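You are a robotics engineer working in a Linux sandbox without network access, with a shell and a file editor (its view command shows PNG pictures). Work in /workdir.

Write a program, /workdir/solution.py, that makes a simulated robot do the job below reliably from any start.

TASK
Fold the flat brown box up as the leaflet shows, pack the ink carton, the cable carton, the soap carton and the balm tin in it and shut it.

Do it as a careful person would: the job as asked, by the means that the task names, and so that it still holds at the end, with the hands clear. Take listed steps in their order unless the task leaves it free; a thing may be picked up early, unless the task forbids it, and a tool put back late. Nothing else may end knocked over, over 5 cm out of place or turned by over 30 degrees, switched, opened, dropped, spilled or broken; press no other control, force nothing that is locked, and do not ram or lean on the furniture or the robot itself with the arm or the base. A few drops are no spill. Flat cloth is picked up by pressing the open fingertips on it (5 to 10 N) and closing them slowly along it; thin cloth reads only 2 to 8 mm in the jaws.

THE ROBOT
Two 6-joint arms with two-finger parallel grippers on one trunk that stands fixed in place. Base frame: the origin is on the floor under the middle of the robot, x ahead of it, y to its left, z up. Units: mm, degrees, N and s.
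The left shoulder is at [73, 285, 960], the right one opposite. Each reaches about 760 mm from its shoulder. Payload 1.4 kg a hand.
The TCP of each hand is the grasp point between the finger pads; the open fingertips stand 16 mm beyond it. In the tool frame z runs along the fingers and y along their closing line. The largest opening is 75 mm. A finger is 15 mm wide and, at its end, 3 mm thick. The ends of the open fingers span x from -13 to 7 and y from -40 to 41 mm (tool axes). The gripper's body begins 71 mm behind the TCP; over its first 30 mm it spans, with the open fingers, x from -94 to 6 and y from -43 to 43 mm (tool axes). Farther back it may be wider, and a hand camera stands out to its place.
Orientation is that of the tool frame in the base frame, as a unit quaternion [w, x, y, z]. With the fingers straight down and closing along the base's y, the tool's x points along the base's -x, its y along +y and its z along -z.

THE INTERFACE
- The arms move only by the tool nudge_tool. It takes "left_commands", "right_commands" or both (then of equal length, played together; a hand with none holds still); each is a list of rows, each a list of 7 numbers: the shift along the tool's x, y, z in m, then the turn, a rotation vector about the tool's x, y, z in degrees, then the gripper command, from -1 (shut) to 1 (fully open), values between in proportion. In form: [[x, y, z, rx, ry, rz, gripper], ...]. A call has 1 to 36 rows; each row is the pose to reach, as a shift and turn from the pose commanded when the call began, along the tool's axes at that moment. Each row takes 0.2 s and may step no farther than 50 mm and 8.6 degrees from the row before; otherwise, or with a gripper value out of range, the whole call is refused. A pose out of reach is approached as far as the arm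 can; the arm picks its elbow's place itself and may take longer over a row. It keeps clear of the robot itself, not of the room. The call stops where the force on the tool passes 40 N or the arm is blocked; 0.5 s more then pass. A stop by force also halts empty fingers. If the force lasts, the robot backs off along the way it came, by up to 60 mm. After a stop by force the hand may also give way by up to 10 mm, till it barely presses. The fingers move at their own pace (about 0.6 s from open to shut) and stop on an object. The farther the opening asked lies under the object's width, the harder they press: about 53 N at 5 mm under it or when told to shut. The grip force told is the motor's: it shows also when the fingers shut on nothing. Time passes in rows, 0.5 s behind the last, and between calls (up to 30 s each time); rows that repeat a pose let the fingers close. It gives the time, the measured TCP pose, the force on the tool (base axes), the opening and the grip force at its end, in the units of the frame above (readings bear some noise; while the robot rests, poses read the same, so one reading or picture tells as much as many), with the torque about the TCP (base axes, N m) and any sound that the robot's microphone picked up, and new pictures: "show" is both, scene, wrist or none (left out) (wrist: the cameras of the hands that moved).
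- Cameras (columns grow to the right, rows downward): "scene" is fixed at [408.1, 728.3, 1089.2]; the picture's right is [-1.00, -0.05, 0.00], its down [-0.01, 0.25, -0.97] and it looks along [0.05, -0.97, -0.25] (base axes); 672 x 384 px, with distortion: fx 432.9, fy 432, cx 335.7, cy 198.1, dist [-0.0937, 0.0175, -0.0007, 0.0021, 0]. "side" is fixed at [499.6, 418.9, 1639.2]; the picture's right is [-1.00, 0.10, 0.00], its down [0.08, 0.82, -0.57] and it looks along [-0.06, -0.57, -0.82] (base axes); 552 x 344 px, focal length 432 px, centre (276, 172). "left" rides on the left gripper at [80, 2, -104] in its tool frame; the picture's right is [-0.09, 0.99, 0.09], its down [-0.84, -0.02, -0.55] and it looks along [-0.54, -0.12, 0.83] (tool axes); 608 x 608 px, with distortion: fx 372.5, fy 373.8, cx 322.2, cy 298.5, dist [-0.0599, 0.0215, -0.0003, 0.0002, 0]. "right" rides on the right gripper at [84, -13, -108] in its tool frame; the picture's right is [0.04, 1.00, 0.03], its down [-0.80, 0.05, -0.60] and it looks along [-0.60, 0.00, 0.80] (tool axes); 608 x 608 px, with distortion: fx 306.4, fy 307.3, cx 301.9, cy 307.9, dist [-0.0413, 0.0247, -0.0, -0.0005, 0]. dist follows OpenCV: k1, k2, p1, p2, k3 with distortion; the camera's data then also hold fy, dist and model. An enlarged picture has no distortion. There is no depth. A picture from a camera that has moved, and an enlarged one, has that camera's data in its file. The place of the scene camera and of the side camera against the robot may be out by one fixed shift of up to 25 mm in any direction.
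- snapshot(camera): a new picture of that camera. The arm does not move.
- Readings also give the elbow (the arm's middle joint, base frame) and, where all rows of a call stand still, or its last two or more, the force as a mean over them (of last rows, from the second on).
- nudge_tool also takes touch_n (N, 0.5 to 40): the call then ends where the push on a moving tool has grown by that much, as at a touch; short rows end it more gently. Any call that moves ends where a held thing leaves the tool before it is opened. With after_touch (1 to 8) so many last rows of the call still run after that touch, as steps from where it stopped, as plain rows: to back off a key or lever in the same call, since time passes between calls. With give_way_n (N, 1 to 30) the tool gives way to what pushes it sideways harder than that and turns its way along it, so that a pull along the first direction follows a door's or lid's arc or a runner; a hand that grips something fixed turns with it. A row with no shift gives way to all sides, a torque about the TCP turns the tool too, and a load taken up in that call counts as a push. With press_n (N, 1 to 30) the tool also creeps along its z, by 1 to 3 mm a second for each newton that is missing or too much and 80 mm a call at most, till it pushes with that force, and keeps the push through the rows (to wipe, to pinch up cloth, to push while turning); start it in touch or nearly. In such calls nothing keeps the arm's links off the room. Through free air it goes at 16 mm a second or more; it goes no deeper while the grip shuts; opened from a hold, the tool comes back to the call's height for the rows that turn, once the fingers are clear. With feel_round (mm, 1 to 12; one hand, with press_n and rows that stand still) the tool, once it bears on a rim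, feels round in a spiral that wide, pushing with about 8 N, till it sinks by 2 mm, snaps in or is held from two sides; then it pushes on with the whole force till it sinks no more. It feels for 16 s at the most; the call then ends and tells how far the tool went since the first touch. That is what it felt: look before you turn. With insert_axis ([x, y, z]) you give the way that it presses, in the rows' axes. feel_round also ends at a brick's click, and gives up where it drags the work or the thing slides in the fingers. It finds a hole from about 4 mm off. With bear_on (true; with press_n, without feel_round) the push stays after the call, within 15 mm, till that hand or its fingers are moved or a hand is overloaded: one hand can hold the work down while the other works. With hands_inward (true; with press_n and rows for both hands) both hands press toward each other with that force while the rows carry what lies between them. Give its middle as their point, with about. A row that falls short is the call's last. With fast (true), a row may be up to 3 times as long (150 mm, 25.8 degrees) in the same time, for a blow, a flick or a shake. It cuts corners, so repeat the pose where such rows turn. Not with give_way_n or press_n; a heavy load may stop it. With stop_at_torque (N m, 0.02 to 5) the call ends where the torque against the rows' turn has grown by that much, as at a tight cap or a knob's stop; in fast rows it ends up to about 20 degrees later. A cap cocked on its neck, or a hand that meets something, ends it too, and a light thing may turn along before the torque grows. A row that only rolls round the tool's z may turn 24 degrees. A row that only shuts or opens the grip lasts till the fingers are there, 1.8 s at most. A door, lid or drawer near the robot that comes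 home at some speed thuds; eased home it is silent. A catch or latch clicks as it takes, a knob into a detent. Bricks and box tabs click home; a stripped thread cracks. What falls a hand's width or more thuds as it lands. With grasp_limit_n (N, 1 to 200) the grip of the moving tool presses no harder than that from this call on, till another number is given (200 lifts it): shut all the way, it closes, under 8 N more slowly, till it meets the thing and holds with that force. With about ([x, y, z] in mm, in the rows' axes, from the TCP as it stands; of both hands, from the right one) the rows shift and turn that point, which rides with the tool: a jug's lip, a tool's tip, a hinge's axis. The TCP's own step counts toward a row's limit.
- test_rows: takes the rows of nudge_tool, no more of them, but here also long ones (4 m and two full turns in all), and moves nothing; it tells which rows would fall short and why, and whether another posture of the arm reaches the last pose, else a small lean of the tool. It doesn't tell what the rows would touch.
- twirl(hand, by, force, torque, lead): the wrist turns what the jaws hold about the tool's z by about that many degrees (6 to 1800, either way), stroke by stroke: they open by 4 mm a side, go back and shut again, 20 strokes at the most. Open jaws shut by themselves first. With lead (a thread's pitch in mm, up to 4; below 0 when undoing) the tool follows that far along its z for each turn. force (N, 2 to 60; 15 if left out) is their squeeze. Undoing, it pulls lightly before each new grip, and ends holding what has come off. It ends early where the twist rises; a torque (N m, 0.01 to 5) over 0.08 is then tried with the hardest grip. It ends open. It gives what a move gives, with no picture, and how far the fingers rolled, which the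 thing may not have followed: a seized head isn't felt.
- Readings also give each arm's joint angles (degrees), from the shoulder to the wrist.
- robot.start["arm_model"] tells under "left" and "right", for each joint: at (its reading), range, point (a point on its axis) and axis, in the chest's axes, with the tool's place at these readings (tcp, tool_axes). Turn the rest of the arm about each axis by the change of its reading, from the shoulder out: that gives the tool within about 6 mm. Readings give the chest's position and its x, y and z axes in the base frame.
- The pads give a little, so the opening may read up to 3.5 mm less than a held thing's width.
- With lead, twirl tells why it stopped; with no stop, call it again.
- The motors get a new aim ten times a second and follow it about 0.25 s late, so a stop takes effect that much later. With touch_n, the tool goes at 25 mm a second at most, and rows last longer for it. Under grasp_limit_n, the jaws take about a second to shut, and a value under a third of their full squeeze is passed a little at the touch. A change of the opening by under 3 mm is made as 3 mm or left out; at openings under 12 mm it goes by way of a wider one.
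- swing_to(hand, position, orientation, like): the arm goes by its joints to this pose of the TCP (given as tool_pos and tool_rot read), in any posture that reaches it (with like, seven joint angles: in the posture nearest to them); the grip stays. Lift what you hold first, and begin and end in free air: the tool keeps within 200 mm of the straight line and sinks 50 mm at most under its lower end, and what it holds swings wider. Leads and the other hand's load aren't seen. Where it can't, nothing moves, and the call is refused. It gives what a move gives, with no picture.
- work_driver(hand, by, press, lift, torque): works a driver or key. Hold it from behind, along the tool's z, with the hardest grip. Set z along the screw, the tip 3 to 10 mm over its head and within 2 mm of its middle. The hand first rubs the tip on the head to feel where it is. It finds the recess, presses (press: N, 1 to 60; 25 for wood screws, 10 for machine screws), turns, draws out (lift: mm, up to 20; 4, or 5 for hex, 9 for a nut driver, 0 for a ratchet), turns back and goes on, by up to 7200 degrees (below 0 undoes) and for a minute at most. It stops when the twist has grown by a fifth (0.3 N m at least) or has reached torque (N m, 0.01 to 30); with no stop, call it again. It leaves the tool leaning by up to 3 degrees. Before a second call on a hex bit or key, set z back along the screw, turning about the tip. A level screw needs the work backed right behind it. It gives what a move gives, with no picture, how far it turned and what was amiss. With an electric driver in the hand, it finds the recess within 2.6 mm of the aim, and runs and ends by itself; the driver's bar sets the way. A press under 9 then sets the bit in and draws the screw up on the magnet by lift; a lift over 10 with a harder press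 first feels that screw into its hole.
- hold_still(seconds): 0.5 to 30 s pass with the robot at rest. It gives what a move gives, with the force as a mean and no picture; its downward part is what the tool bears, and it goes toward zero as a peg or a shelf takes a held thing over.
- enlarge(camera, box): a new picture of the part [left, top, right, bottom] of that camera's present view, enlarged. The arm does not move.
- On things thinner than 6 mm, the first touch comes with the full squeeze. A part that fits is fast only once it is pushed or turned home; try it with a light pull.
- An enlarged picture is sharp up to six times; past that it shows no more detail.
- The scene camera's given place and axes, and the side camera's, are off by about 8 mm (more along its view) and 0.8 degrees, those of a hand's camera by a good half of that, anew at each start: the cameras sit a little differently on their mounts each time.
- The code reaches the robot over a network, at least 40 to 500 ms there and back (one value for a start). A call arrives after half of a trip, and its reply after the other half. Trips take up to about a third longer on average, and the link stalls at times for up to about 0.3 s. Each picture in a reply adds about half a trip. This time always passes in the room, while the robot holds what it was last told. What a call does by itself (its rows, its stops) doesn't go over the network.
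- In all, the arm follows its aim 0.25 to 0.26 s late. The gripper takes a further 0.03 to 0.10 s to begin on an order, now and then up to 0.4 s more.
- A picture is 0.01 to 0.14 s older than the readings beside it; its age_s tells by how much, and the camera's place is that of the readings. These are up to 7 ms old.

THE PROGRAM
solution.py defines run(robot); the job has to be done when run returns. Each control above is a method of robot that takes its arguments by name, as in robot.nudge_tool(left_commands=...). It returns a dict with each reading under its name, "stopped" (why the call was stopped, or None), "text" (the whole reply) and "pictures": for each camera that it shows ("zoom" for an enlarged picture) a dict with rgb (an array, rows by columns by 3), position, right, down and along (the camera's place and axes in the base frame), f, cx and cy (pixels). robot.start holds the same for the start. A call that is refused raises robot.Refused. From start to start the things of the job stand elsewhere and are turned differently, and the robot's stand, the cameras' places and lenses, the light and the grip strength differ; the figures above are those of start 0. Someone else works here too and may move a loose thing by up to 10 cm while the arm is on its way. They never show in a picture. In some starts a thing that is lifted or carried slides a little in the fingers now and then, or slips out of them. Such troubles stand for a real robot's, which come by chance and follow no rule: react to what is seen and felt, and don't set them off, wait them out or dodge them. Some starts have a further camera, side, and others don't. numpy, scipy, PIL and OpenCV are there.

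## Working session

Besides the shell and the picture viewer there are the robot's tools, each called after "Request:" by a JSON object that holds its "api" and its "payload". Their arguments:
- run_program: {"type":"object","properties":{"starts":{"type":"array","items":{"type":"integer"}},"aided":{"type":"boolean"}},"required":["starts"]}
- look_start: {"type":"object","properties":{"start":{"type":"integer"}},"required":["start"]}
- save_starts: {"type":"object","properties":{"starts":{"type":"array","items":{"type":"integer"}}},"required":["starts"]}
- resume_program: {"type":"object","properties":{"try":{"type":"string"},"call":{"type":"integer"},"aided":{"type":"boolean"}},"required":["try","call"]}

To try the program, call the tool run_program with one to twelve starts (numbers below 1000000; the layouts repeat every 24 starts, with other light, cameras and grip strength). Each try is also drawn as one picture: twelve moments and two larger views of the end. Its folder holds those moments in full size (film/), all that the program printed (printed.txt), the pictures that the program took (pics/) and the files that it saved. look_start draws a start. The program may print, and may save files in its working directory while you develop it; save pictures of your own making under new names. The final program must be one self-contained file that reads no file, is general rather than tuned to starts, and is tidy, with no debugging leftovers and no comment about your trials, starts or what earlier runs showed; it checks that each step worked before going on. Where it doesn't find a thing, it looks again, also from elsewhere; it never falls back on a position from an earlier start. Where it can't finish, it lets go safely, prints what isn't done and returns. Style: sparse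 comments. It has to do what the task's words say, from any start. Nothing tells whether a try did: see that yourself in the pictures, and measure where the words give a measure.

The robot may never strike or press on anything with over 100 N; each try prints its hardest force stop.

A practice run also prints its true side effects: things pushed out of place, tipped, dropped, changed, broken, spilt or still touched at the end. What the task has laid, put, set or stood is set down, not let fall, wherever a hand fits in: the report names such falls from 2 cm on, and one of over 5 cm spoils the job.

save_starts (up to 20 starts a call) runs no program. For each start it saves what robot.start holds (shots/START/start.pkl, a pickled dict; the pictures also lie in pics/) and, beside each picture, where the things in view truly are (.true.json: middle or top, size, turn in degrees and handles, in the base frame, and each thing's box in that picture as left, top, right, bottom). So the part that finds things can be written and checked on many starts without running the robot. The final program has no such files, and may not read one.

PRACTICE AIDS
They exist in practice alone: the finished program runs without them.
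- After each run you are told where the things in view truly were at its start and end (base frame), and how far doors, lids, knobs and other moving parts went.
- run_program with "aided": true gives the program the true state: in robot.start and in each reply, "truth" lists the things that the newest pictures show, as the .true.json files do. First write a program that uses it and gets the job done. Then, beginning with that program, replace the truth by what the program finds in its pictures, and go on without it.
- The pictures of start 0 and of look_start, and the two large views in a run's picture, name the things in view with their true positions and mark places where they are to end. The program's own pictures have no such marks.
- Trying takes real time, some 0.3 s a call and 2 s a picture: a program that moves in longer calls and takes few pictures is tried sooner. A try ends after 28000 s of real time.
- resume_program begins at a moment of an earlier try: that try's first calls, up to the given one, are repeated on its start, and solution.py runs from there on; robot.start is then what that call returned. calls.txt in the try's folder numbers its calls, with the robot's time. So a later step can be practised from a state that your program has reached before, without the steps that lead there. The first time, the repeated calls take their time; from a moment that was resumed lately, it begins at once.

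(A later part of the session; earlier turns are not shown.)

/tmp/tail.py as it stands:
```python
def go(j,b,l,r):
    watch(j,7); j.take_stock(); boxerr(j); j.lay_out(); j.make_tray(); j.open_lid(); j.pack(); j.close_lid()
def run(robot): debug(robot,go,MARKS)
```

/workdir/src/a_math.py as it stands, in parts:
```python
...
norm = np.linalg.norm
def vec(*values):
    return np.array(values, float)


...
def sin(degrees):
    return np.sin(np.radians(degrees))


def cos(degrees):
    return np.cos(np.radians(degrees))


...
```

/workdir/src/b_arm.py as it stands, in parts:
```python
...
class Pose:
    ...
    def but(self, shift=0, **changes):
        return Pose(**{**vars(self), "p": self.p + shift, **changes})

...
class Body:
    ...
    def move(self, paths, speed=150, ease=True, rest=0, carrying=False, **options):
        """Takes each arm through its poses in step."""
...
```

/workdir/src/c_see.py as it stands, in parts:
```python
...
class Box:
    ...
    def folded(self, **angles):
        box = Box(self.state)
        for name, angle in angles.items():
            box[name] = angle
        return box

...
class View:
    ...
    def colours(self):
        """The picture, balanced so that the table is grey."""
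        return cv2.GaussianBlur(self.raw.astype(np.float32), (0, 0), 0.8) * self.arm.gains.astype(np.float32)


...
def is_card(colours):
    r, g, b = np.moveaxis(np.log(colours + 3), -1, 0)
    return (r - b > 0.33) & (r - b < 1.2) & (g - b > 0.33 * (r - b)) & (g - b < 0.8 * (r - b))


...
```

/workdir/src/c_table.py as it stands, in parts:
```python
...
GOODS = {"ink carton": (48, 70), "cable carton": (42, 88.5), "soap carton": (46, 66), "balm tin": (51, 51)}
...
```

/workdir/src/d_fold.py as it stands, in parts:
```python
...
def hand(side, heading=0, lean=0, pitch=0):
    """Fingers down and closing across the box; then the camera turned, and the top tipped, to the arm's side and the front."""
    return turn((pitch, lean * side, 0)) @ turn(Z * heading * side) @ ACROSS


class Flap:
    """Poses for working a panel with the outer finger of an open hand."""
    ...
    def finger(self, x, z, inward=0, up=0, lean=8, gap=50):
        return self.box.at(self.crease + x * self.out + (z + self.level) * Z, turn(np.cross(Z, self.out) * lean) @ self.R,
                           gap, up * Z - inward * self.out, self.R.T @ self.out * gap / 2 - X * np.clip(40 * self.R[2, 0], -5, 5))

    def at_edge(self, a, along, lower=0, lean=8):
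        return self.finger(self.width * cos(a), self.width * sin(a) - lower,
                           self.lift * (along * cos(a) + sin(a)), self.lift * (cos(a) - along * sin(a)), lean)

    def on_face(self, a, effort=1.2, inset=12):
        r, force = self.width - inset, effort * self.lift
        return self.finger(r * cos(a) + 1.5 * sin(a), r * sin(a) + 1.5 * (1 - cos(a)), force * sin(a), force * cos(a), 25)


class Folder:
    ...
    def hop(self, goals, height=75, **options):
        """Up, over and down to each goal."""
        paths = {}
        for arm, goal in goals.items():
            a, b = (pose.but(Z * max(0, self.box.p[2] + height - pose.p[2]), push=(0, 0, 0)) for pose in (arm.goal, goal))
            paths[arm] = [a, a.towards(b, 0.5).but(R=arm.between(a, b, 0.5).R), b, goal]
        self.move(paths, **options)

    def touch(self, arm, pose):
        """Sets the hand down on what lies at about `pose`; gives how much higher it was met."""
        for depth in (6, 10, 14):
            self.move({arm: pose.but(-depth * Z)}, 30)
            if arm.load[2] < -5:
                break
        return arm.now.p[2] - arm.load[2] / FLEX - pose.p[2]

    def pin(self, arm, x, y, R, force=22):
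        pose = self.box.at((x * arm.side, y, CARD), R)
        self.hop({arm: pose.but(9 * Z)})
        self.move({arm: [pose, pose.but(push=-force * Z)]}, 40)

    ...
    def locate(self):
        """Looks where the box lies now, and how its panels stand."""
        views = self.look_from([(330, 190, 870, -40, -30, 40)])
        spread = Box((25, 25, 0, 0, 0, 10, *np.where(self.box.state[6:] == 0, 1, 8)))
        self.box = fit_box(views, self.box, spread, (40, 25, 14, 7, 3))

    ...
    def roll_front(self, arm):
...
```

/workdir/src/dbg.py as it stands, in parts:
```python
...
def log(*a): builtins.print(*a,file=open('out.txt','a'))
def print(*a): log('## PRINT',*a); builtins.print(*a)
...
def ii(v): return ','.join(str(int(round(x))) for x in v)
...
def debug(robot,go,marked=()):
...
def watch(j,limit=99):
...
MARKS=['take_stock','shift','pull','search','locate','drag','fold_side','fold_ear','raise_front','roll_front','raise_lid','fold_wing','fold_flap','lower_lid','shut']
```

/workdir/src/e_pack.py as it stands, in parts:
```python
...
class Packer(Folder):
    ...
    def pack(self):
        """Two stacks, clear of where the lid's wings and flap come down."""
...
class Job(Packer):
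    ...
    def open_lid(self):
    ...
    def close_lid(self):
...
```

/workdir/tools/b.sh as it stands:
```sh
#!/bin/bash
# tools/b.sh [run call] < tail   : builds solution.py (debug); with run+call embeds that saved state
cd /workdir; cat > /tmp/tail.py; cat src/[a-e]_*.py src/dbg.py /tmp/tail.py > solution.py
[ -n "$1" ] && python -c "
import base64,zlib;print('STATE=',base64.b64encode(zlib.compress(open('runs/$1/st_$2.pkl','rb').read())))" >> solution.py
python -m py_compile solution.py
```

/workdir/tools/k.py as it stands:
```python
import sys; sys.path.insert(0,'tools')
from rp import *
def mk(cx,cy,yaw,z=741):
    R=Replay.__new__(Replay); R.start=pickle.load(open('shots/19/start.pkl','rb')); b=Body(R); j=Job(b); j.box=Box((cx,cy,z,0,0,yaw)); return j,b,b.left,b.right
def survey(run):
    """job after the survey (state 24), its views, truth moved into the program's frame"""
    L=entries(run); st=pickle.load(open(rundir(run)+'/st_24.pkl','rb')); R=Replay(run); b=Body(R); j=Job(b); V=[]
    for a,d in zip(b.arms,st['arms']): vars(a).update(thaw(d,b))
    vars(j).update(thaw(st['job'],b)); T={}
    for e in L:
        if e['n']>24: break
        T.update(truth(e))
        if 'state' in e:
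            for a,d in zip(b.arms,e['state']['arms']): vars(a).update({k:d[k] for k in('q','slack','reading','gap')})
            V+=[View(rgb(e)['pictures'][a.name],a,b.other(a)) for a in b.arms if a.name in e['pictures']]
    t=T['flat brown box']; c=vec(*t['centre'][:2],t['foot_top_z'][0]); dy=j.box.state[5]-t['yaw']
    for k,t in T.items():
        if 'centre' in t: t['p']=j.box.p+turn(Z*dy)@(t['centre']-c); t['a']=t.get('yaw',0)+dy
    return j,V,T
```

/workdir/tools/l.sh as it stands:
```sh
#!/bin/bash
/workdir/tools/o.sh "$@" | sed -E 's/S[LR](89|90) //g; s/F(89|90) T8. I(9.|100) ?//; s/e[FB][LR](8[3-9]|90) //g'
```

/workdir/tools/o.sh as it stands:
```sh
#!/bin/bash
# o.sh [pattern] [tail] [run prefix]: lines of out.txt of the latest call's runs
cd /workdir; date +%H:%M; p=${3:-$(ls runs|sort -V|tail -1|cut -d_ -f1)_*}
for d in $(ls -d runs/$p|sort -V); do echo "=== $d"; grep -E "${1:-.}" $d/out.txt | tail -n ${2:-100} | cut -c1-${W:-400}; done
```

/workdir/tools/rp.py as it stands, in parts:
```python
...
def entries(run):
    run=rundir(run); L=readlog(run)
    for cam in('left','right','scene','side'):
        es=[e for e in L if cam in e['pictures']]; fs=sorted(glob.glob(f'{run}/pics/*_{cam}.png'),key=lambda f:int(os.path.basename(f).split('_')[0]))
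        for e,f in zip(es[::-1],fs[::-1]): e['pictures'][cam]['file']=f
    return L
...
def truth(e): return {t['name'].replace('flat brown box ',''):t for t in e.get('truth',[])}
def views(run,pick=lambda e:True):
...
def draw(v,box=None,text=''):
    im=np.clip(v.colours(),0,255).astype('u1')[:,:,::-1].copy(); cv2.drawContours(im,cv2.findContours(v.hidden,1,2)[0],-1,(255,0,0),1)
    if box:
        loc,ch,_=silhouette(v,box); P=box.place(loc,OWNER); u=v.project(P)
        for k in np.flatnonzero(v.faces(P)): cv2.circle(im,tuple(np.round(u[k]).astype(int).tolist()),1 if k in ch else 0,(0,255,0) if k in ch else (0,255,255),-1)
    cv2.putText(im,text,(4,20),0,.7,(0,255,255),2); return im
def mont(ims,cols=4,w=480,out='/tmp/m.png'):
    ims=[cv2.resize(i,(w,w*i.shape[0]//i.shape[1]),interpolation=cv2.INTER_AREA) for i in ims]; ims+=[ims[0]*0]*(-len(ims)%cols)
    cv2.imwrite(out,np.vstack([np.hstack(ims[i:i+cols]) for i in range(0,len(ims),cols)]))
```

```bash
cd /workdir && ls runs/049_start8/st_* | tail -5 | xargs; grep -h -E 'raise_front/prise|prise/touch' runs/03[1-8]*/out.txt runs/028*/out.txt | cut -c1-170 | tail -6; grep -h -E 'fold_side/prise|prise/touch' runs/049_start{8,2}/out.txt | cut -c1-150; cat > /tmp/t1.txt <<'E'
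def go(j,b,l,r):
    watch(j,7); arm=r; s=1
    for tilt,along,lean in ((20,3.6,8),(8,3.6,8)):
        flap = Flap(j.box, arm, (20 * s, -66.5), -Y, 104.4, hand(s, 90, tilt), 2.4); width=flap.width
        j.hop({arm: flap.finger(flap.width + 9, 10)})
        j.pin(l, 45, 33, hand(-s, 70, 22), 26)
        flap.level = max(-4, j.touch(arm, flap.finger(width + 8, 0))); log('level',flap.level)
        j.move({arm: flap.finger(width + 7, 0, 0, -4)},40)
        j.move({arm: flap.finger(width, 0, 3, -5),l: l.goal.but(push=l.goal.push + 1.8 * flap.lift * j.box.R @ flap.out)},40)
        j.move({arm: flap.finger(width, 0, along * flap.lift, -5)},40,show='wrist')
        for a in (3,6,10,15,20,27,35): j.move({arm: flap.at_edge(a, along)}, 60)
        j.move({arm: [flap.at_edge(28, 0).but(push=(0, 0, 0)), flap.finger(width + 10, 0.3 * width)]}, 80)
def run(robot): debug(robot,go,MARKS)
E
tools/b.sh 049_start8 149 < /tmp/t1.txt
```

```text
runs/049_start8/st_62.pkl runs/049_start8/st_74.pkl runs/049_start8/st_78.pkl runs/049_start8/st_91.pkl runs/049_start8/st_95.pkl
36 prise/touch L -130,-2,1 d -1,-2,3 f 0,0,-1 g50 | 401,29,742,-88,0 
37 prise/touch L -130,-2,0 d -1,-2,7 f 2,-1,-7 g50 | 401,29,742,-88,0 
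49 prise/touch R 131,-1,1 d 1,-1,4 f -1,0,-3 g50 | 401,28,742,-88,0 SL77
50 prise/touch R 131,-2,0 d 1,-2,6 f -2,0,-7 g50 | 401,28,742,-88,0 SL77
102 prise/touch R 18,-156,1 d 2,-2,2 f -1,1,-4 g50 | 405,26,742,-89,0 SL77 eFL86 eFR86 eBL83 eBR83
103 prise/touch R 18,-156,0 d 3,-1,4 f -4,3,-16 g50 | 405,26,742,-89,0 SL77 eFL86 eFR86 eBL83 eBR83
66 prise/touch R 130,0,0 d 0,0,3 f -1,0,-4 g50 | 407,-25,738,-93,0 
67 prise/touch R 130,-1,-1 d 1,-1,5 f -2,0,-9 g50 | 407,-25,738,-93,0 
68 fold_side/prise L -28,-2,-2 d -3,-2,-5 f 3,1,-12 g0 R 117,4,2 d -5,4,2 f -11,0,-6 g51 | 407,-25,738,-93,0 
69 fold_side/prise R 109,5,28 d -3,5,-2 f -11,-1,-7 g51 | 407,-25,738,-93,0 SR30
70 fold_side/prise R 131,0,15 d -1,0,-1 f 0,0,0 g50 | 407,-25,738,-93,0 SR11
82 prise/touch L -130,-1,0 d -1,-1,2 f 0,0,0 g50 | 407,-25,738,-93,0 SR88 eFR-36 eBR-36
83 prise/touch L -130,-2,-1 d -1,-2,5 f 1,0,-5 g50 | 407,-25,738,-93,0 SR88 eFR-36 eBR-36
84 prise/touch L -130,-2,-2 d -1,-2,9 f 2,-1,-10 g50 | 407,-25,738,-93,0 SR88 eFR-36 eBR-36
85 fold_side/prise L -115,3,1 d 7,3,1 f 10,0,-2 g51 R 27,-3,-2 d 2,-3,-5 f -1,1,-11 g0 | 407,-25,738,-93,0 SR88 eFR-36 eBR-36
86 fold_side/prise L -109,4,25 d 4,4,-3 f 10,0,0 g51 | 407,-25,738,-93,0 SL28 SR88 eFR-36 eBR-36
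87 fold_side/prise L -130,-1,12 d 2,-1,-2 f -1,1,4 g50 | 407,-25,738,-93,0 SL10 SR88 eFR-36 eBR-36
153 prise/touch R 19,-158,3 d 3,-4,3 f -6,5,-22 g50 | 403,-30,738,-94,0 SL88 SR89 eFL87 eFR88 eBL80 eBR83
47 prise/touch R 130,-1,1 d 1,-1,3 f -1,0,-3 g50 | 430,-18,746,-90,0 
48 prise/touch R 130,-2,0 d 1,-2,6 f -1,0,-7 g50 | 430,-18,746,-90,0 
49 fold_side/prise L -27,-4,-1 d -2,-4,-4 f 3,1,-15 g0 R 117,2,2 d -5,2,1 f -11,0,-3 g51 | 430,-18,746,-90,0 
50 fold_side/prise R 110,2,28 d -3,2,-1 f -11,0,-4 g51 | 430,-18,746,-90,0 SR31
51 fold_side/prise R 130,0,14 d -2,0,-1 f 1,0,5 g50 | 430,-18,746,-90,0 SR12
63 prise/touch L -131,-1,1 d -2,-1,4 f 1,0,-3 g50 | 430,-18,746,-90,0 SR87 eFR-35 eBR-35
64 prise/touch L -131,-1,1 d -2,-1,7 f 1,0,-8 g50 | 430,-18,746,-90,0 SR87 eFR-35 eBR-35
65 fold_side/prise L -114,2,4 d 8,2,2 f 10,0,-4 g51 R 29,-2,-3 d 4,-2,-6 f -3,1,-15 g0 | 430,-18,746,-90,0 SR87 eFR-35 eBR-35
66 fold_side/prise L -107,2,30 d 6,2,-1 f 10,0,-4 g51 | 430,-18,746,-90,0 SL31 SR87 eFR-35 eBR-35
67 fold_side/prise L -131,-1,16 d 1,-1,-1 f 0,0,1 g50 | 430,-18,746,-90,0 SL12 SR87 eFR-35 eBR-35
```

Request:
{"api": "resume_program", "payload": {"try": "049_start8", "call": 149, "aided": true}}

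```text
start 8: the program ran to its end; ended at 420 s after 30 calls; force stops 0; side effects: flat box is still touched; picture: runs/050_start8/film.png
truly, at the start (base frame, mm): flat brown box middle [296.0, -70.0, 738.0], turned -101.0 degrees; ink carton middle [489.0, -312.0, 745.0], turned -154.0 degrees; flat brown box inside top [297.0, -71.0, 739.0], turned -101.0 degrees; cable carton middle [318.0, 167.0, 745.0], turned -77.0 degrees; soap carton middle [297.0, -298.0, 745.0], turned -115.0 degrees; balm tin middle [441.0, 138.0, 746.0], turned 108.0 degrees; flat brown box right back ear middle [362.0, -207.0, 738.0], turned to -0.0 degrees (shut 90.0, open 0.0); flat brown box right side middle [272.0, -190.0, 738.0], turned to -0.0 degrees (shut 90.0, open 0.0); flat brown box right lid wing middle [452.0, -214.0, 738.0], turned to 0.0 degrees (shut 90.0, open 0.0); flat brown box back wall middle [386.0, -88.0, 738.0], turned to -0.1 degrees (shut 90.0, open 0.0); flat brown box left front ear middle [228.0, 67.0, 738.0], turned to -0.0 degrees (shut 90.0, open 0.0); flat brown box left side middle [319.0, 49.0, 738.0], turned to -0.0 degrees (shut 90.0, open 0.0); flat brown box right front ear middle [182.0, -172.0, 738.0], turned to -0.0 degrees (shut 90.0, open 0.0); flat brown box lid middle [471.0, -104.0, 738.0], turned to 0.1 degrees (shut 90.0, open 0.0); flat brown box front wall middle [205.0, -53.0, 738.0], turned to -0.1 degrees (shut 90.0, open 0.0); flat brown box wall top middle [178.0, -47.0, 738.0], turned to 0.0 degrees (shut 90.0, open 0.0)
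truly, at the end (base frame, mm): flat brown box middle [396.0, -24.0, 738.0], turned -93.0 degrees; ink carton middle [489.0, -312.0, 745.0], turned -154.0 degrees; flat brown box inside top [398.0, -24.0, 739.0], turned -93.0 degrees; cable carton middle [366.0, 224.0, 745.0], turned -90.0 degrees; soap carton middle [297.0, -298.0, 745.0], turned -115.0 degrees; balm tin middle [387.0, 324.0, 746.0], turned 132.0 degrees; flat brown box left back ear middle [468.0, 42.0, 764.0], turned to 80.2 degrees (shut 90.0, open 0.0); flat brown box inner wall middle [249.0, -16.0, 740.0], turned to -1.5 degrees (shut 90.0, open 0.0); flat brown box left side middle [402.0, 74.0, 763.0], turned to 87.8 degrees (shut 90.0, open 0.0); flat brown box wall top middle [277.0, -17.0, 738.0], turned to 5.6 degrees (shut 90.0, open 0.0); flat brown box back wall middle [488.0, -29.0, 738.0], turned to 0.1 degrees (shut 90.0, open 0.0); flat brown box front wall middle [305.0, -19.0, 738.0], turned to 0.1 degrees (shut 90.0, open 0.0); flat brown box right front ear middle [328.0, -88.0, 763.0], turned to 87.4 degrees (shut 90.0, open 0.0); flat brown box left front ear middle [336.0, 48.0, 764.0], turned to 87.2 degrees (shut 90.0, open 0.0); flat brown box right back ear middle [459.0, -97.0, 763.0], turned to 82.9 degrees (shut 90.0, open 0.0); flat brown box lid middle [574.0, -34.0, 738.0], turned to -0.0 degrees (shut 90.0, open 0.0)
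truly, parts that move: flat brown box right back ear turns from 90 (shut) to 0 (open) degrees: -0 at the start, -71.7 to 146.4 on the way, 82.9 at the end; flat brown box right side turns from 90 (shut) to 0 (open) degrees: -0 at the start, -0 to 158.9 on the way, 88.6 at the end; flat brown box right lid wing turns from 90 (shut) to 0 (open) degrees: 0 at the start, 0 to 0.1 on the way, 0.1 at the end; flat brown box back wall turns from 90 (shut) to 0 (open) degrees: -0.1 at the start, -0.1 to 0.3 on the way, 0.1 at the end; flat brown box left front ear turns from 90 (shut) to 0 (open) degrees: -0 at the start, -68.7 to 155 on the way, 87.2 at the end; flat brown box left side turns from 90 (shut) to 0 (open) degrees: -0 at the start, -0 to 158 on the way, 87.8 at the end; flat brown box right front ear turns from 90 (shut) to 0 (open) degrees: -0 at the start, -71.8 to 153.6 on the way, 87.4 at the end; flat brown box lid turns from 90 (shut) to 0 (open) degrees: 0.1 at the start, 0 to 0.1 on the way, -0 at the end
```

```bash
cd /workdir && W=200 tools/l.sh | sed -E 's/S[LR]8. //g; s/eB.8. ?//g'
```

```text
11:59
=== runs/050_start8
150 hop R 16,-157,12 d 1,-1,-3 f 3,-2,11 g50 | 403,-30,738,-94,0 
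151 pin/hop L -45,33,12 d 0,0,0 f 0,0,2 g0 | 403,-30,738,-94,0 
152 pin L -49,29,-3 d -4,-4,-6 f -1,0,-16 g0 | 403,-30,738,-94,0 
153 touch R 19,-158,2 d 4,-3,3 f -5,4,-19 g50 | 403,-30,738,-94,0 
level 0.09990840768000453
154  R 17,-157,5 d 2,-4,0 f -2,2,-10 g50 | 403,-30,738,-94,0 
155  L -50,26,-3 d -5,-7,-6 f -1,-4,-17 g0 R 18,-155,5 d 3,-9,-1 f -2,6,-12 g50 | 403,-30,738,-94,0 
156  R 19,-153,5 d 4,-7,-1 f -2,11,-11 g51 | 403,-30,738,-94,0 
157  R 17,-139,12 d 2,8,1 f -1,7,1 g51 | 403,-30,738,-94,0 F2
158  R 18,-138,16 d 2,8,0 f 0,6,6 g51 | 404,-30,738,-94,0 F3
159  R 18,-137,23 d 3,8,0 f 0,6,5 g51 | 404,-30,738,-94,0 F5 T4 I3
160  R 18,-135,33 d 3,8,1 f -1,7,-1 g51 | 404,-30,738,-94,0 F7 T7 I7
161  R 18,-132,42 d 3,8,1 f -1,7,-1 g51 | 404,-30,738,-94,0 F11 T10 I9
162  R 9,-104,62 d -6,31,10 f -1,3,-5 g50 | 404,-30,738,-94,0 
163  R 9,-94,75 d -6,34,9 f 0,1,-1 g50 | 404,-30,738,-94,0 
164  R 16,-155,37 d 1,1,1 f -1,0,-2 g50 | 404,-30,738,-94,0 
165 hop R 15,-157,14 d 0,-1,0 f 0,0,0 g50 | 404,-30,738,-94,0 
166 pin/hop L -46,34,11 d -1,1,-1 f 0,0,1 g0 | 396,-24,738,-94,0 
167 pin L -51,29,-3 d -6,-4,-6 f -1,0,-16 g0 | 396,-24,738,-94,0 
168 touch R 17,-157,3 d 2,-3,5 f -1,3,-13 g50 | 396,-24,738,-94,0 
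level 1.4043292853509683
169  R 16,-157,5 d 1,-4,-1 f 0,0,-2 g50 | 396,-24,738,-94,0 
170  L -52,26,-4 d -7,-7,-7 f -1,-4,-15 g0 R 19,-149,5 d 4,-3,-1 f 0,3,-5 g50 | 396,-24,738,-94,0 
171  R 19,-147,5 d 4,-1,0 f -1,9,-6 g51 | 396,-24,738,-94,0 
172  R 19,-145,11 d 4,1,0 f -1,8,1 g51 | 396,-24,738,-93,0 F2
173  R 19,-145,16 d 4,1,-1 f -1,8,3 g51 | 396,-24,738,-93,0 F3 T2 I2
174  R 20,-143,24 d 5,1,0 f -1,8,1 g51 | 396,-24,738,-93,0 F5 T5 I5
175  R 20,-141,33 d 5,2,1 f -1,9,-5 g51 | 396,-24,738,-93,0 F7 T8 I8
176  R 20,-136,42 d 5,4,1 f -1,8,0 g51 | 396,-24,738,-93,0 F8 T13 I12
177  R 20,-130,53 d 5,5,1 f -1,7,0 g51 | 396,-24,738,-93,0 F12 T18 I14
178  R 8,-100,72 d -7,28,7 f 0,2,-1 g50 | 396,-24,738,-93,0 T6
179  R 15,-155,36 d 0,1,-1 f 0,-1,2 g50 | 396,-24,738,-93,0 T6
## 179 420s end | 396,-24,738,-93,0 SR89? T6
```

```bash
cd /workdir && cat > /tmp/t1.txt <<'E'
def go(j,b,l,r):
    watch(j,7); arm=r; s=1
    flap = Flap(j.box, arm, (5 * s, -117), -Y, 54, hand(s, 90, 6), 3.3); width=flap.width
    j.hop({arm: flap.finger(flap.width + 9, 10)})
    j.pin(l, 35, 33, hand(-s, 70, 22), 26)
    flap.level = max(-4, j.touch(arm, flap.finger(width + 8, 0))); log('level',flap.level)
    j.move({arm: [flap.finger(width + 7, 0, 0, -4), flap.finger(width, 0, 3, -5), flap.finger(width, 0, 3.6 * flap.lift, -5)],l: l.goal.but(push=l.goal.push + 1.8 * flap.lift * j.box.R @ flap.out)},40)
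    for a in (10,20,35,50): j.move({arm: flap.at_edge(a, 3.6)}, 60)
    j.move({arm:arm.goal},rest=5)
    j.move({arm: [flap.at_edge(40, 0).but(push=(0, 0, 0)), flap.finger(width + 10, 0.4 * width)]}, 80)
    flap = Flap(j.box, arm, (54 * s, -66.5), -Y, 102, hand(s, 90, 20), 2.4); width=flap.width
    j.move({arm: flap.finger(width + 12, 4, lean=12)}, 80)
    for p in [flap.finger(width-3, 4, 3, lean=14), flap.at_edge(20, 1.7, 10, 17), flap.at_edge(30, 1.5, 10, 19),flap.at_edge(45, 1, 10, 22), flap.on_face(65),flap.on_face(90)]: j.move({arm:p},60)
    over = [flap.finger(2 - 38 * sin(a), 52 + 38 * cos(a), max(1, 4.5 * cos(a)), -6 * sin(a), 25) for a in (25, 50, 80, 110)]
    j.move({arm: over}, 60, rest=10)
    j.move({arm: [flap.finger(-25, 70, lean=20), flap.finger(15, 85), flap.finger(50, 112)]}, 80)
    j.box = j.box.folded(front=48, top=54, inner=13)
    j.roll_front(r); j.locate(); j.open_lid(); j.pack(); j.close_lid()
def run(robot): debug(robot,go,MARKS)
E
tools/b.sh 049_start8 149 < /tmp/t1.txt
```

```text
(no output)
```

Request:
{"api": "resume_program", "payload": {"try": "049_start8", "call": 149, "aided": true}}

```text
start 8: the program ran to its end; ended at 391 s after 12 calls; force stops 0; side effects: flat box is still touched; picture: runs/051_start8/film.png
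truly, at the start (base frame, mm): flat brown box middle [296.0, -70.0, 738.0], turned -101.0 degrees; ink carton middle [489.0, -312.0, 745.0], turned -154.0 degrees; flat brown box inside top [297.0, -71.0, 739.0], turned -101.0 degrees; cable carton middle [318.0, 167.0, 745.0], turned -77.0 degrees; soap carton middle [297.0, -298.0, 745.0], turned -115.0 degrees; balm tin middle [441.0, 138.0, 746.0], turned 108.0 degrees; flat brown box right back ear middle [362.0, -207.0, 738.0], turned to -0.0 degrees (shut 90.0, open 0.0); flat brown box right side middle [272.0, -190.0, 738.0], turned to -0.0 degrees (shut 90.0, open 0.0); flat brown box right lid wing middle [452.0, -214.0, 738.0], turned to 0.0 degrees (shut 90.0, open 0.0); flat brown box back wall middle [386.0, -88.0, 738.0], turned to -0.1 degrees (shut 90.0, open 0.0); flat brown box left front ear middle [228.0, 67.0, 738.0], turned to -0.0 degrees (shut 90.0, open 0.0); flat brown box left side middle [319.0, 49.0, 738.0], turned to -0.0 degrees (shut 90.0, open 0.0); flat brown box right front ear middle [182.0, -172.0, 738.0], turned to -0.0 degrees (shut 90.0, open 0.0); flat brown box lid middle [471.0, -104.0, 738.0], turned to 0.1 degrees (shut 90.0, open 0.0); flat brown box front wall middle [205.0, -53.0, 738.0], turned to -0.1 degrees (shut 90.0, open 0.0); flat brown box wall top middle [178.0, -47.0, 738.0], turned to 0.0 degrees (shut 90.0, open 0.0)
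truly, at the end (base frame, mm): flat brown box middle [403.0, -30.0, 738.0], turned -94.0 degrees; ink carton middle [489.0, -312.0, 745.0], turned -154.0 degrees; flat brown box inside top [405.0, -30.0, 739.0], turned -94.0 degrees; cable carton middle [366.0, 224.0, 745.0], turned -90.0 degrees; soap carton middle [297.0, -298.0, 745.0], turned -115.0 degrees; balm tin middle [387.0, 324.0, 746.0], turned 132.0 degrees; flat brown box left back ear middle [476.0, 35.0, 764.0], turned to 80.3 degrees (shut 90.0, open 0.0); flat brown box inner wall middle [256.0, -19.0, 738.0], turned to 0.0 degrees (shut 90.0, open 0.0); flat brown box left side middle [410.0, 67.0, 763.0], turned to 87.9 degrees (shut 90.0, open 0.0); flat brown box wall top middle [283.0, -21.0, 738.0], turned to -0.1 degrees (shut 90.0, open 0.0); flat brown box back wall middle [495.0, -37.0, 738.0], turned to 0.0 degrees (shut 90.0, open 0.0); flat brown box front wall middle [312.0, -24.0, 738.0], turned to 0.1 degrees (shut 90.0, open 0.0); flat brown box left front ear middle [344.0, 43.0, 764.0], turned to 87.2 degrees (shut 90.0, open 0.0); flat brown box right front ear middle [334.0, -93.0, 763.0], turned to 87.5 degrees (shut 90.0, open 0.0); flat brown box right back ear middle [465.0, -104.0, 763.0], turned to 83.0 degrees (shut 90.0, open 0.0); flat brown box right side middle [396.0, -127.0, 763.0], turned to 88.7 degrees (shut 90.0, open 0.0)
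truly, parts that move: flat brown box right back ear turns from 90 (shut) to 0 (open) degrees: -0 at the start, -0 to 83 on the way, 83 at the end; flat brown box right side turns from 90 (shut) to 0 (open) degrees: -0 at the start, -0 to 88.7 on the way, 88.7 at the end; flat brown box right lid wing turns from 90 (shut) to 0 (open) degrees: 0 at the start, 0 to 0 on the way, 0 at the end; flat brown box back wall turns from 90 (shut) to 0 (open) degrees: -0.1 at the start, -0.1 to 0 on the way, 0 at the end; flat brown box left front ear turns from 90 (shut) to 0 (open) degrees: -0 at the start, -0 to 87.2 on the way, 87.2 at the end; flat brown box left side turns from 90 (shut) to 0 (open) degrees: -0 at the start, -0 to 87.9 on the way, 87.9 at the end; flat brown box right front ear turns from 90 (shut) to 0 (open) degrees: -0 at the start, -0 to 87.5 on the way, 87.5 at the end; flat brown box lid turns from 90 (shut) to 0 (open) degrees: 0.1 at the start, 0.1 to 0.1 on the way, 0.1 at the end
exception
```

```bash
cd /workdir && W=200 tools/l.sh . 200 | grep -v look_from | sed -E 's/S[LR]8. //g; s/eB.8. ?//g' | head -70
```

```text
12:01
=== runs/051_start8
150 hop R 0,-156,12 d 0,-1,-2 f 0,-1,4 g51 | 403,-30,738,-94,0 
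151 pin/hop L -34,33,13 d 1,0,1 f -1,0,2 g0 | 403,-30,738,-94,0 
152 pin L -38,28,-3 d -3,-5,-6 f -2,0,-15 g0 | 403,-30,738,-94,0 
153 touch R 2,-157,3 d 1,-2,5 f -1,3,-12 g51 | 403,-30,738,-94,0 
level 1.5674998650688394
154  L -39,24,-4 d -4,-9,-7 f -1,-5,-19 g0 R 2,-138,8 d 1,9,3 f -1,10,-4 g52 | 403,-30,738,-94,0 
155  R 2,-136,17 d 2,9,2 f -1,10,2 g52 | 403,-30,738,-94,0 F2 T3 I3
156  R 3,-134,26 d 2,9,2 f -1,10,-1 g52 | 404,-30,738,-94,0 F4 T7 I6
157  R -9,-95,45 d -10,41,9 f 0,0,2 g51 | 404,-30,738,-94,0 
158  R -7,-91,52 d -7,36,6 f 0,-1,2 g51 | 403,-30,738,-94,0 
159  R -6,-91,52 d -7,36,6 f 0,-1,2 g51 | 403,-30,738,-94,0 
160  R 2,-154,27 d 1,2,0 f 0,-1,4 g51 | 403,-30,738,-94,0 
161  R 33,-159,17 d -16,-2,6 f -26,34,-137 g51 | 403,-30,738,-94,0 
## > 161  right hand OOR: row 3 (row 3: the arm would meet the robot's body; short by 5.0 mm and 1.0 degrees)
## EXC <run_path>.Failed: right hand out of reach [('go', 1596), ('move', 263), ('play', 280)]
## 161 391s end | 403,-30,738,-94,0 
```

```bash
cd /workdir
cat > /tmp/v.py <<'E'
import sys; sys.path.insert(0,'tools')
from rp import *
ims=[]
for run,ns in (('049_start8',(94,95,148,149)),('038_start19',range(999)),('047_start19',range(999))):
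    for e,j,v in views(run,lambda e:e['n'] in ns):
        im=draw(v,None,f"{run[:3]} {e['n']} {v.arm.name}"); cv2.drawContours(im,cv2.findContours(np.uint8(is_card(v.colours())),1,2)[0],-1,(0,255,0),1); ims.append(im); print(run,e['n'],e['tag'])
mont(ims[:4]+ims[4:][-4:],4,480)
# things moved without contact?
for run in sorted(glob.glob('runs/04[89]_*')+glob.glob('runs/025_*')):
    last={}
    for e in entries(run[5:]):
        for n,t in truth(e).items():
            if n in GOODS or n=='flat brown box':
                if n in last and norm(vec(*t['centre'])-last[n][0])>12 and not any(k in e['tag'] for k in('carry','drag','pull')): print(run,n,last[n][1],e['n'],e['tag'],ii(vec(*t['centre'])-last[n][0]))
                last[n]=t['centre'],e['n']
E
python /tmp/v.py; cat tools/dry.py /tmp/t.py
```

```text
049_start8 94 look_from/look
049_start8 95 look_from/look
049_start8 148 look_from/look
049_start8 149 look_from/look
038_start19 137 look
038_start19 138 look
038_start19 154 look
047_start19 180 
runs/048_start11 ink carton 28 29 shift/grip 33,-3,0
runs/048_start3 balm tin 49 50 shift/shift -77,-14,0
"""offline dry run: j,b,l,r=dry(cx,cy); call steps; prints per call min joint margin, arm-arm clearance, near panels"""
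import sys; sys.path.insert(0,'/workdir/tools')
from k import *
from scipy.optimize import nnls
PN=['fA','fB','body','motor','cam','upper','fore','wrist','j5']
def dist(A,B):
    c=A.mean(0); d=norm(c-B.mean(0))-norm(A-c,axis=1).max()-norm(B-B.mean(0),axis=1).max()
    if d>60: return d
    M=np.vstack([np.c_[(A-c).T,-(B-c).T],np.r_[np.ones(len(A)),np.zeros(len(B))]*1e4,np.r_[np.zeros(len(A)),np.ones(len(B))]*1e4])
    try: return nnls(M,vec(0,0,0,1e4,1e4),maxiter=500)[1]
    except Exception: return 0
def parts(arm,pose):
    q,g,sl=arm.q,arm.gap,arm.slack; arm.q,arm.gap,arm.slack=arm.joints(pose),pose.gap,0*sl; P=arm_parts(arm); arm.q,arm.gap,arm.slack=q,g,sl; return P
def clear(j,poses):
    P=[parts(a,p) for a,p in zip(j.body.arms,poses)]
    d=min((dist(A,B),PN[i]+'-'+PN[k]) for i,A in enumerate(P[0]) for k,B in enumerate(P[1])); near={}
    for a,Q in zip('LR',P):
        for n,O in zip(NAMES,j.box.outlines()):
            if n=='base': continue
            for i in (0,1,2,3,4,7,8):
                e=dist(Q[i],O)
                if e<8: near[a+PN[i][0]+':'+MINE[n]]=min(e,near.get(a+PN[i][0]+':'+MINE[n],99))
        h=min(q[:,2].min() for q in Q[2:])-j.box.p[2]
        if h<28: near[a+':table']=h
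    return d,near
class Fake:
    Refused=Exception
    def __init__(s,j): s.j=j; s.seen={}; s.n=0; s.t=0; s.quiet=False; s.worst=[99,999]
    def nudge_tool(s,**k):
        b=s.j.body; n=len(next(iter(s.seen.values()))); s.n+=1; s.t+=n*.2+.8; D=(999,''); N={}; M={}
        for i in range(n):
            ps=[s.seen[a][i] if a in s.seen else a.goal for a in b.arms]
            if i%2==0 or i==n-1:
                d,near=clear(s.j,ps); D=min(D,d)
                for key,v in near.items(): N[key]=min(v,N.get(key,99))
            for a in s.seen:
                m=a.margin(s.seen[a][i]); q=a.joints(s.seen[a][i]); w=np.minimum(q-LOW,HIGH-q); w[2]=(q[2]-22)/2
                M[a.name[0]]=min(M.get(a.name[0],(999,)),(round(m),'J%d'%(w.argmin()+1) if w.min()<m+.01 else 'plat'))
        tag='/'.join([f.name for f in traceback.extract_stack() if f.name not in('<module>','move','play','nudge_tool')][-2:])
        s.worst=[min(s.worst[0],*[m[0] for m in M.values()]),min(s.worst[1],round(D[0]))]
        if not s.quiet: print(s.n,tag,*[f'{a}:{m[0]}{m[1]}' for a,m in M.items()],f'gap {D[0]:.0f} {D[1]}'*(D[0]<45).__index__() if 0 else (f'gap {D[0]:.0f} {D[1]}' if D[0]<45 else ''),' '.join(f'{a}={v:.0f}' for a,v in N.items()))
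        s.seen={}; out=dict(stopped=None,text='click',t=s.t)
        for a in b.arms:
            q=a.joints(a.goal); p,R=links(a.side,q)[5]; x,y,z,w=Rotation.from_matrix(R).as_quat()
            out.update({a.name+'_tool_pos':p,a.name+'_tool_rot':[w,x,y,z],a.name+'_joint angles':np.insert(q,2,0),a.name+'_finger_gap':max(a.goal.gap,2.5),a.name+'_wrist_force':[0,0,0]})
        return out
_rows=Arm.rows
def dry(cx,cy=0,yaw=-90,z=741,**angles):
    j,b,l,r=mk(cx,cy,yaw,z); F=b.robot=Fake(j)
    def rows(a,poses): F.seen[a]=poses; return _rows(a,poses)
    Arm.rows=rows
    for n,v in MINE.items():
        for k,x in angles.items():
            if v==k or (k in('S','e','w') and v[0]==k): j.box[n]=x
    j.touch=lambda arm,pose:(b.move({arm:pose},30),0)[1]
    for a in b.arms: a.goal=j.aside(a); a.q=a.joints(a.goal); a.commanded=links(a.side,a.q)[5]
    return j,b,l,r
def record(j,arm,fn):
    """poses of arm during fn"""
    F=j.body.robot; out=[]; nt=F.nudge_tool; q=F.quiet; F.quiet=True
    def f(**k): out.extend(F.seen.get(arm,[])); return nt(**k)
    F.nudge_tool=f; fn(); del F.nudge_tool; F.quiet=q
    keep=[out[0]]
    for p in out:
        if norm(p.p-keep[-1].p)>15 or norm(turn_vector(p.R.T@keep[-1].R))>12: keep.append(p)
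    return keep
import sys; sys.path.insert(0,'/workdir/tools')
from plan import *
j,b,l,r=load(2); j.box=Box((400,10,741,0,0,-90)); b.robot.quiet=False; b.look=lambda *a:[]
j.locate=lambda *a:j.look_from([(330, 190, 870, -40, -30, 40)])
j.make_tray(); j.open_lid(); j.close_lid(); print(b.robot.t)
```

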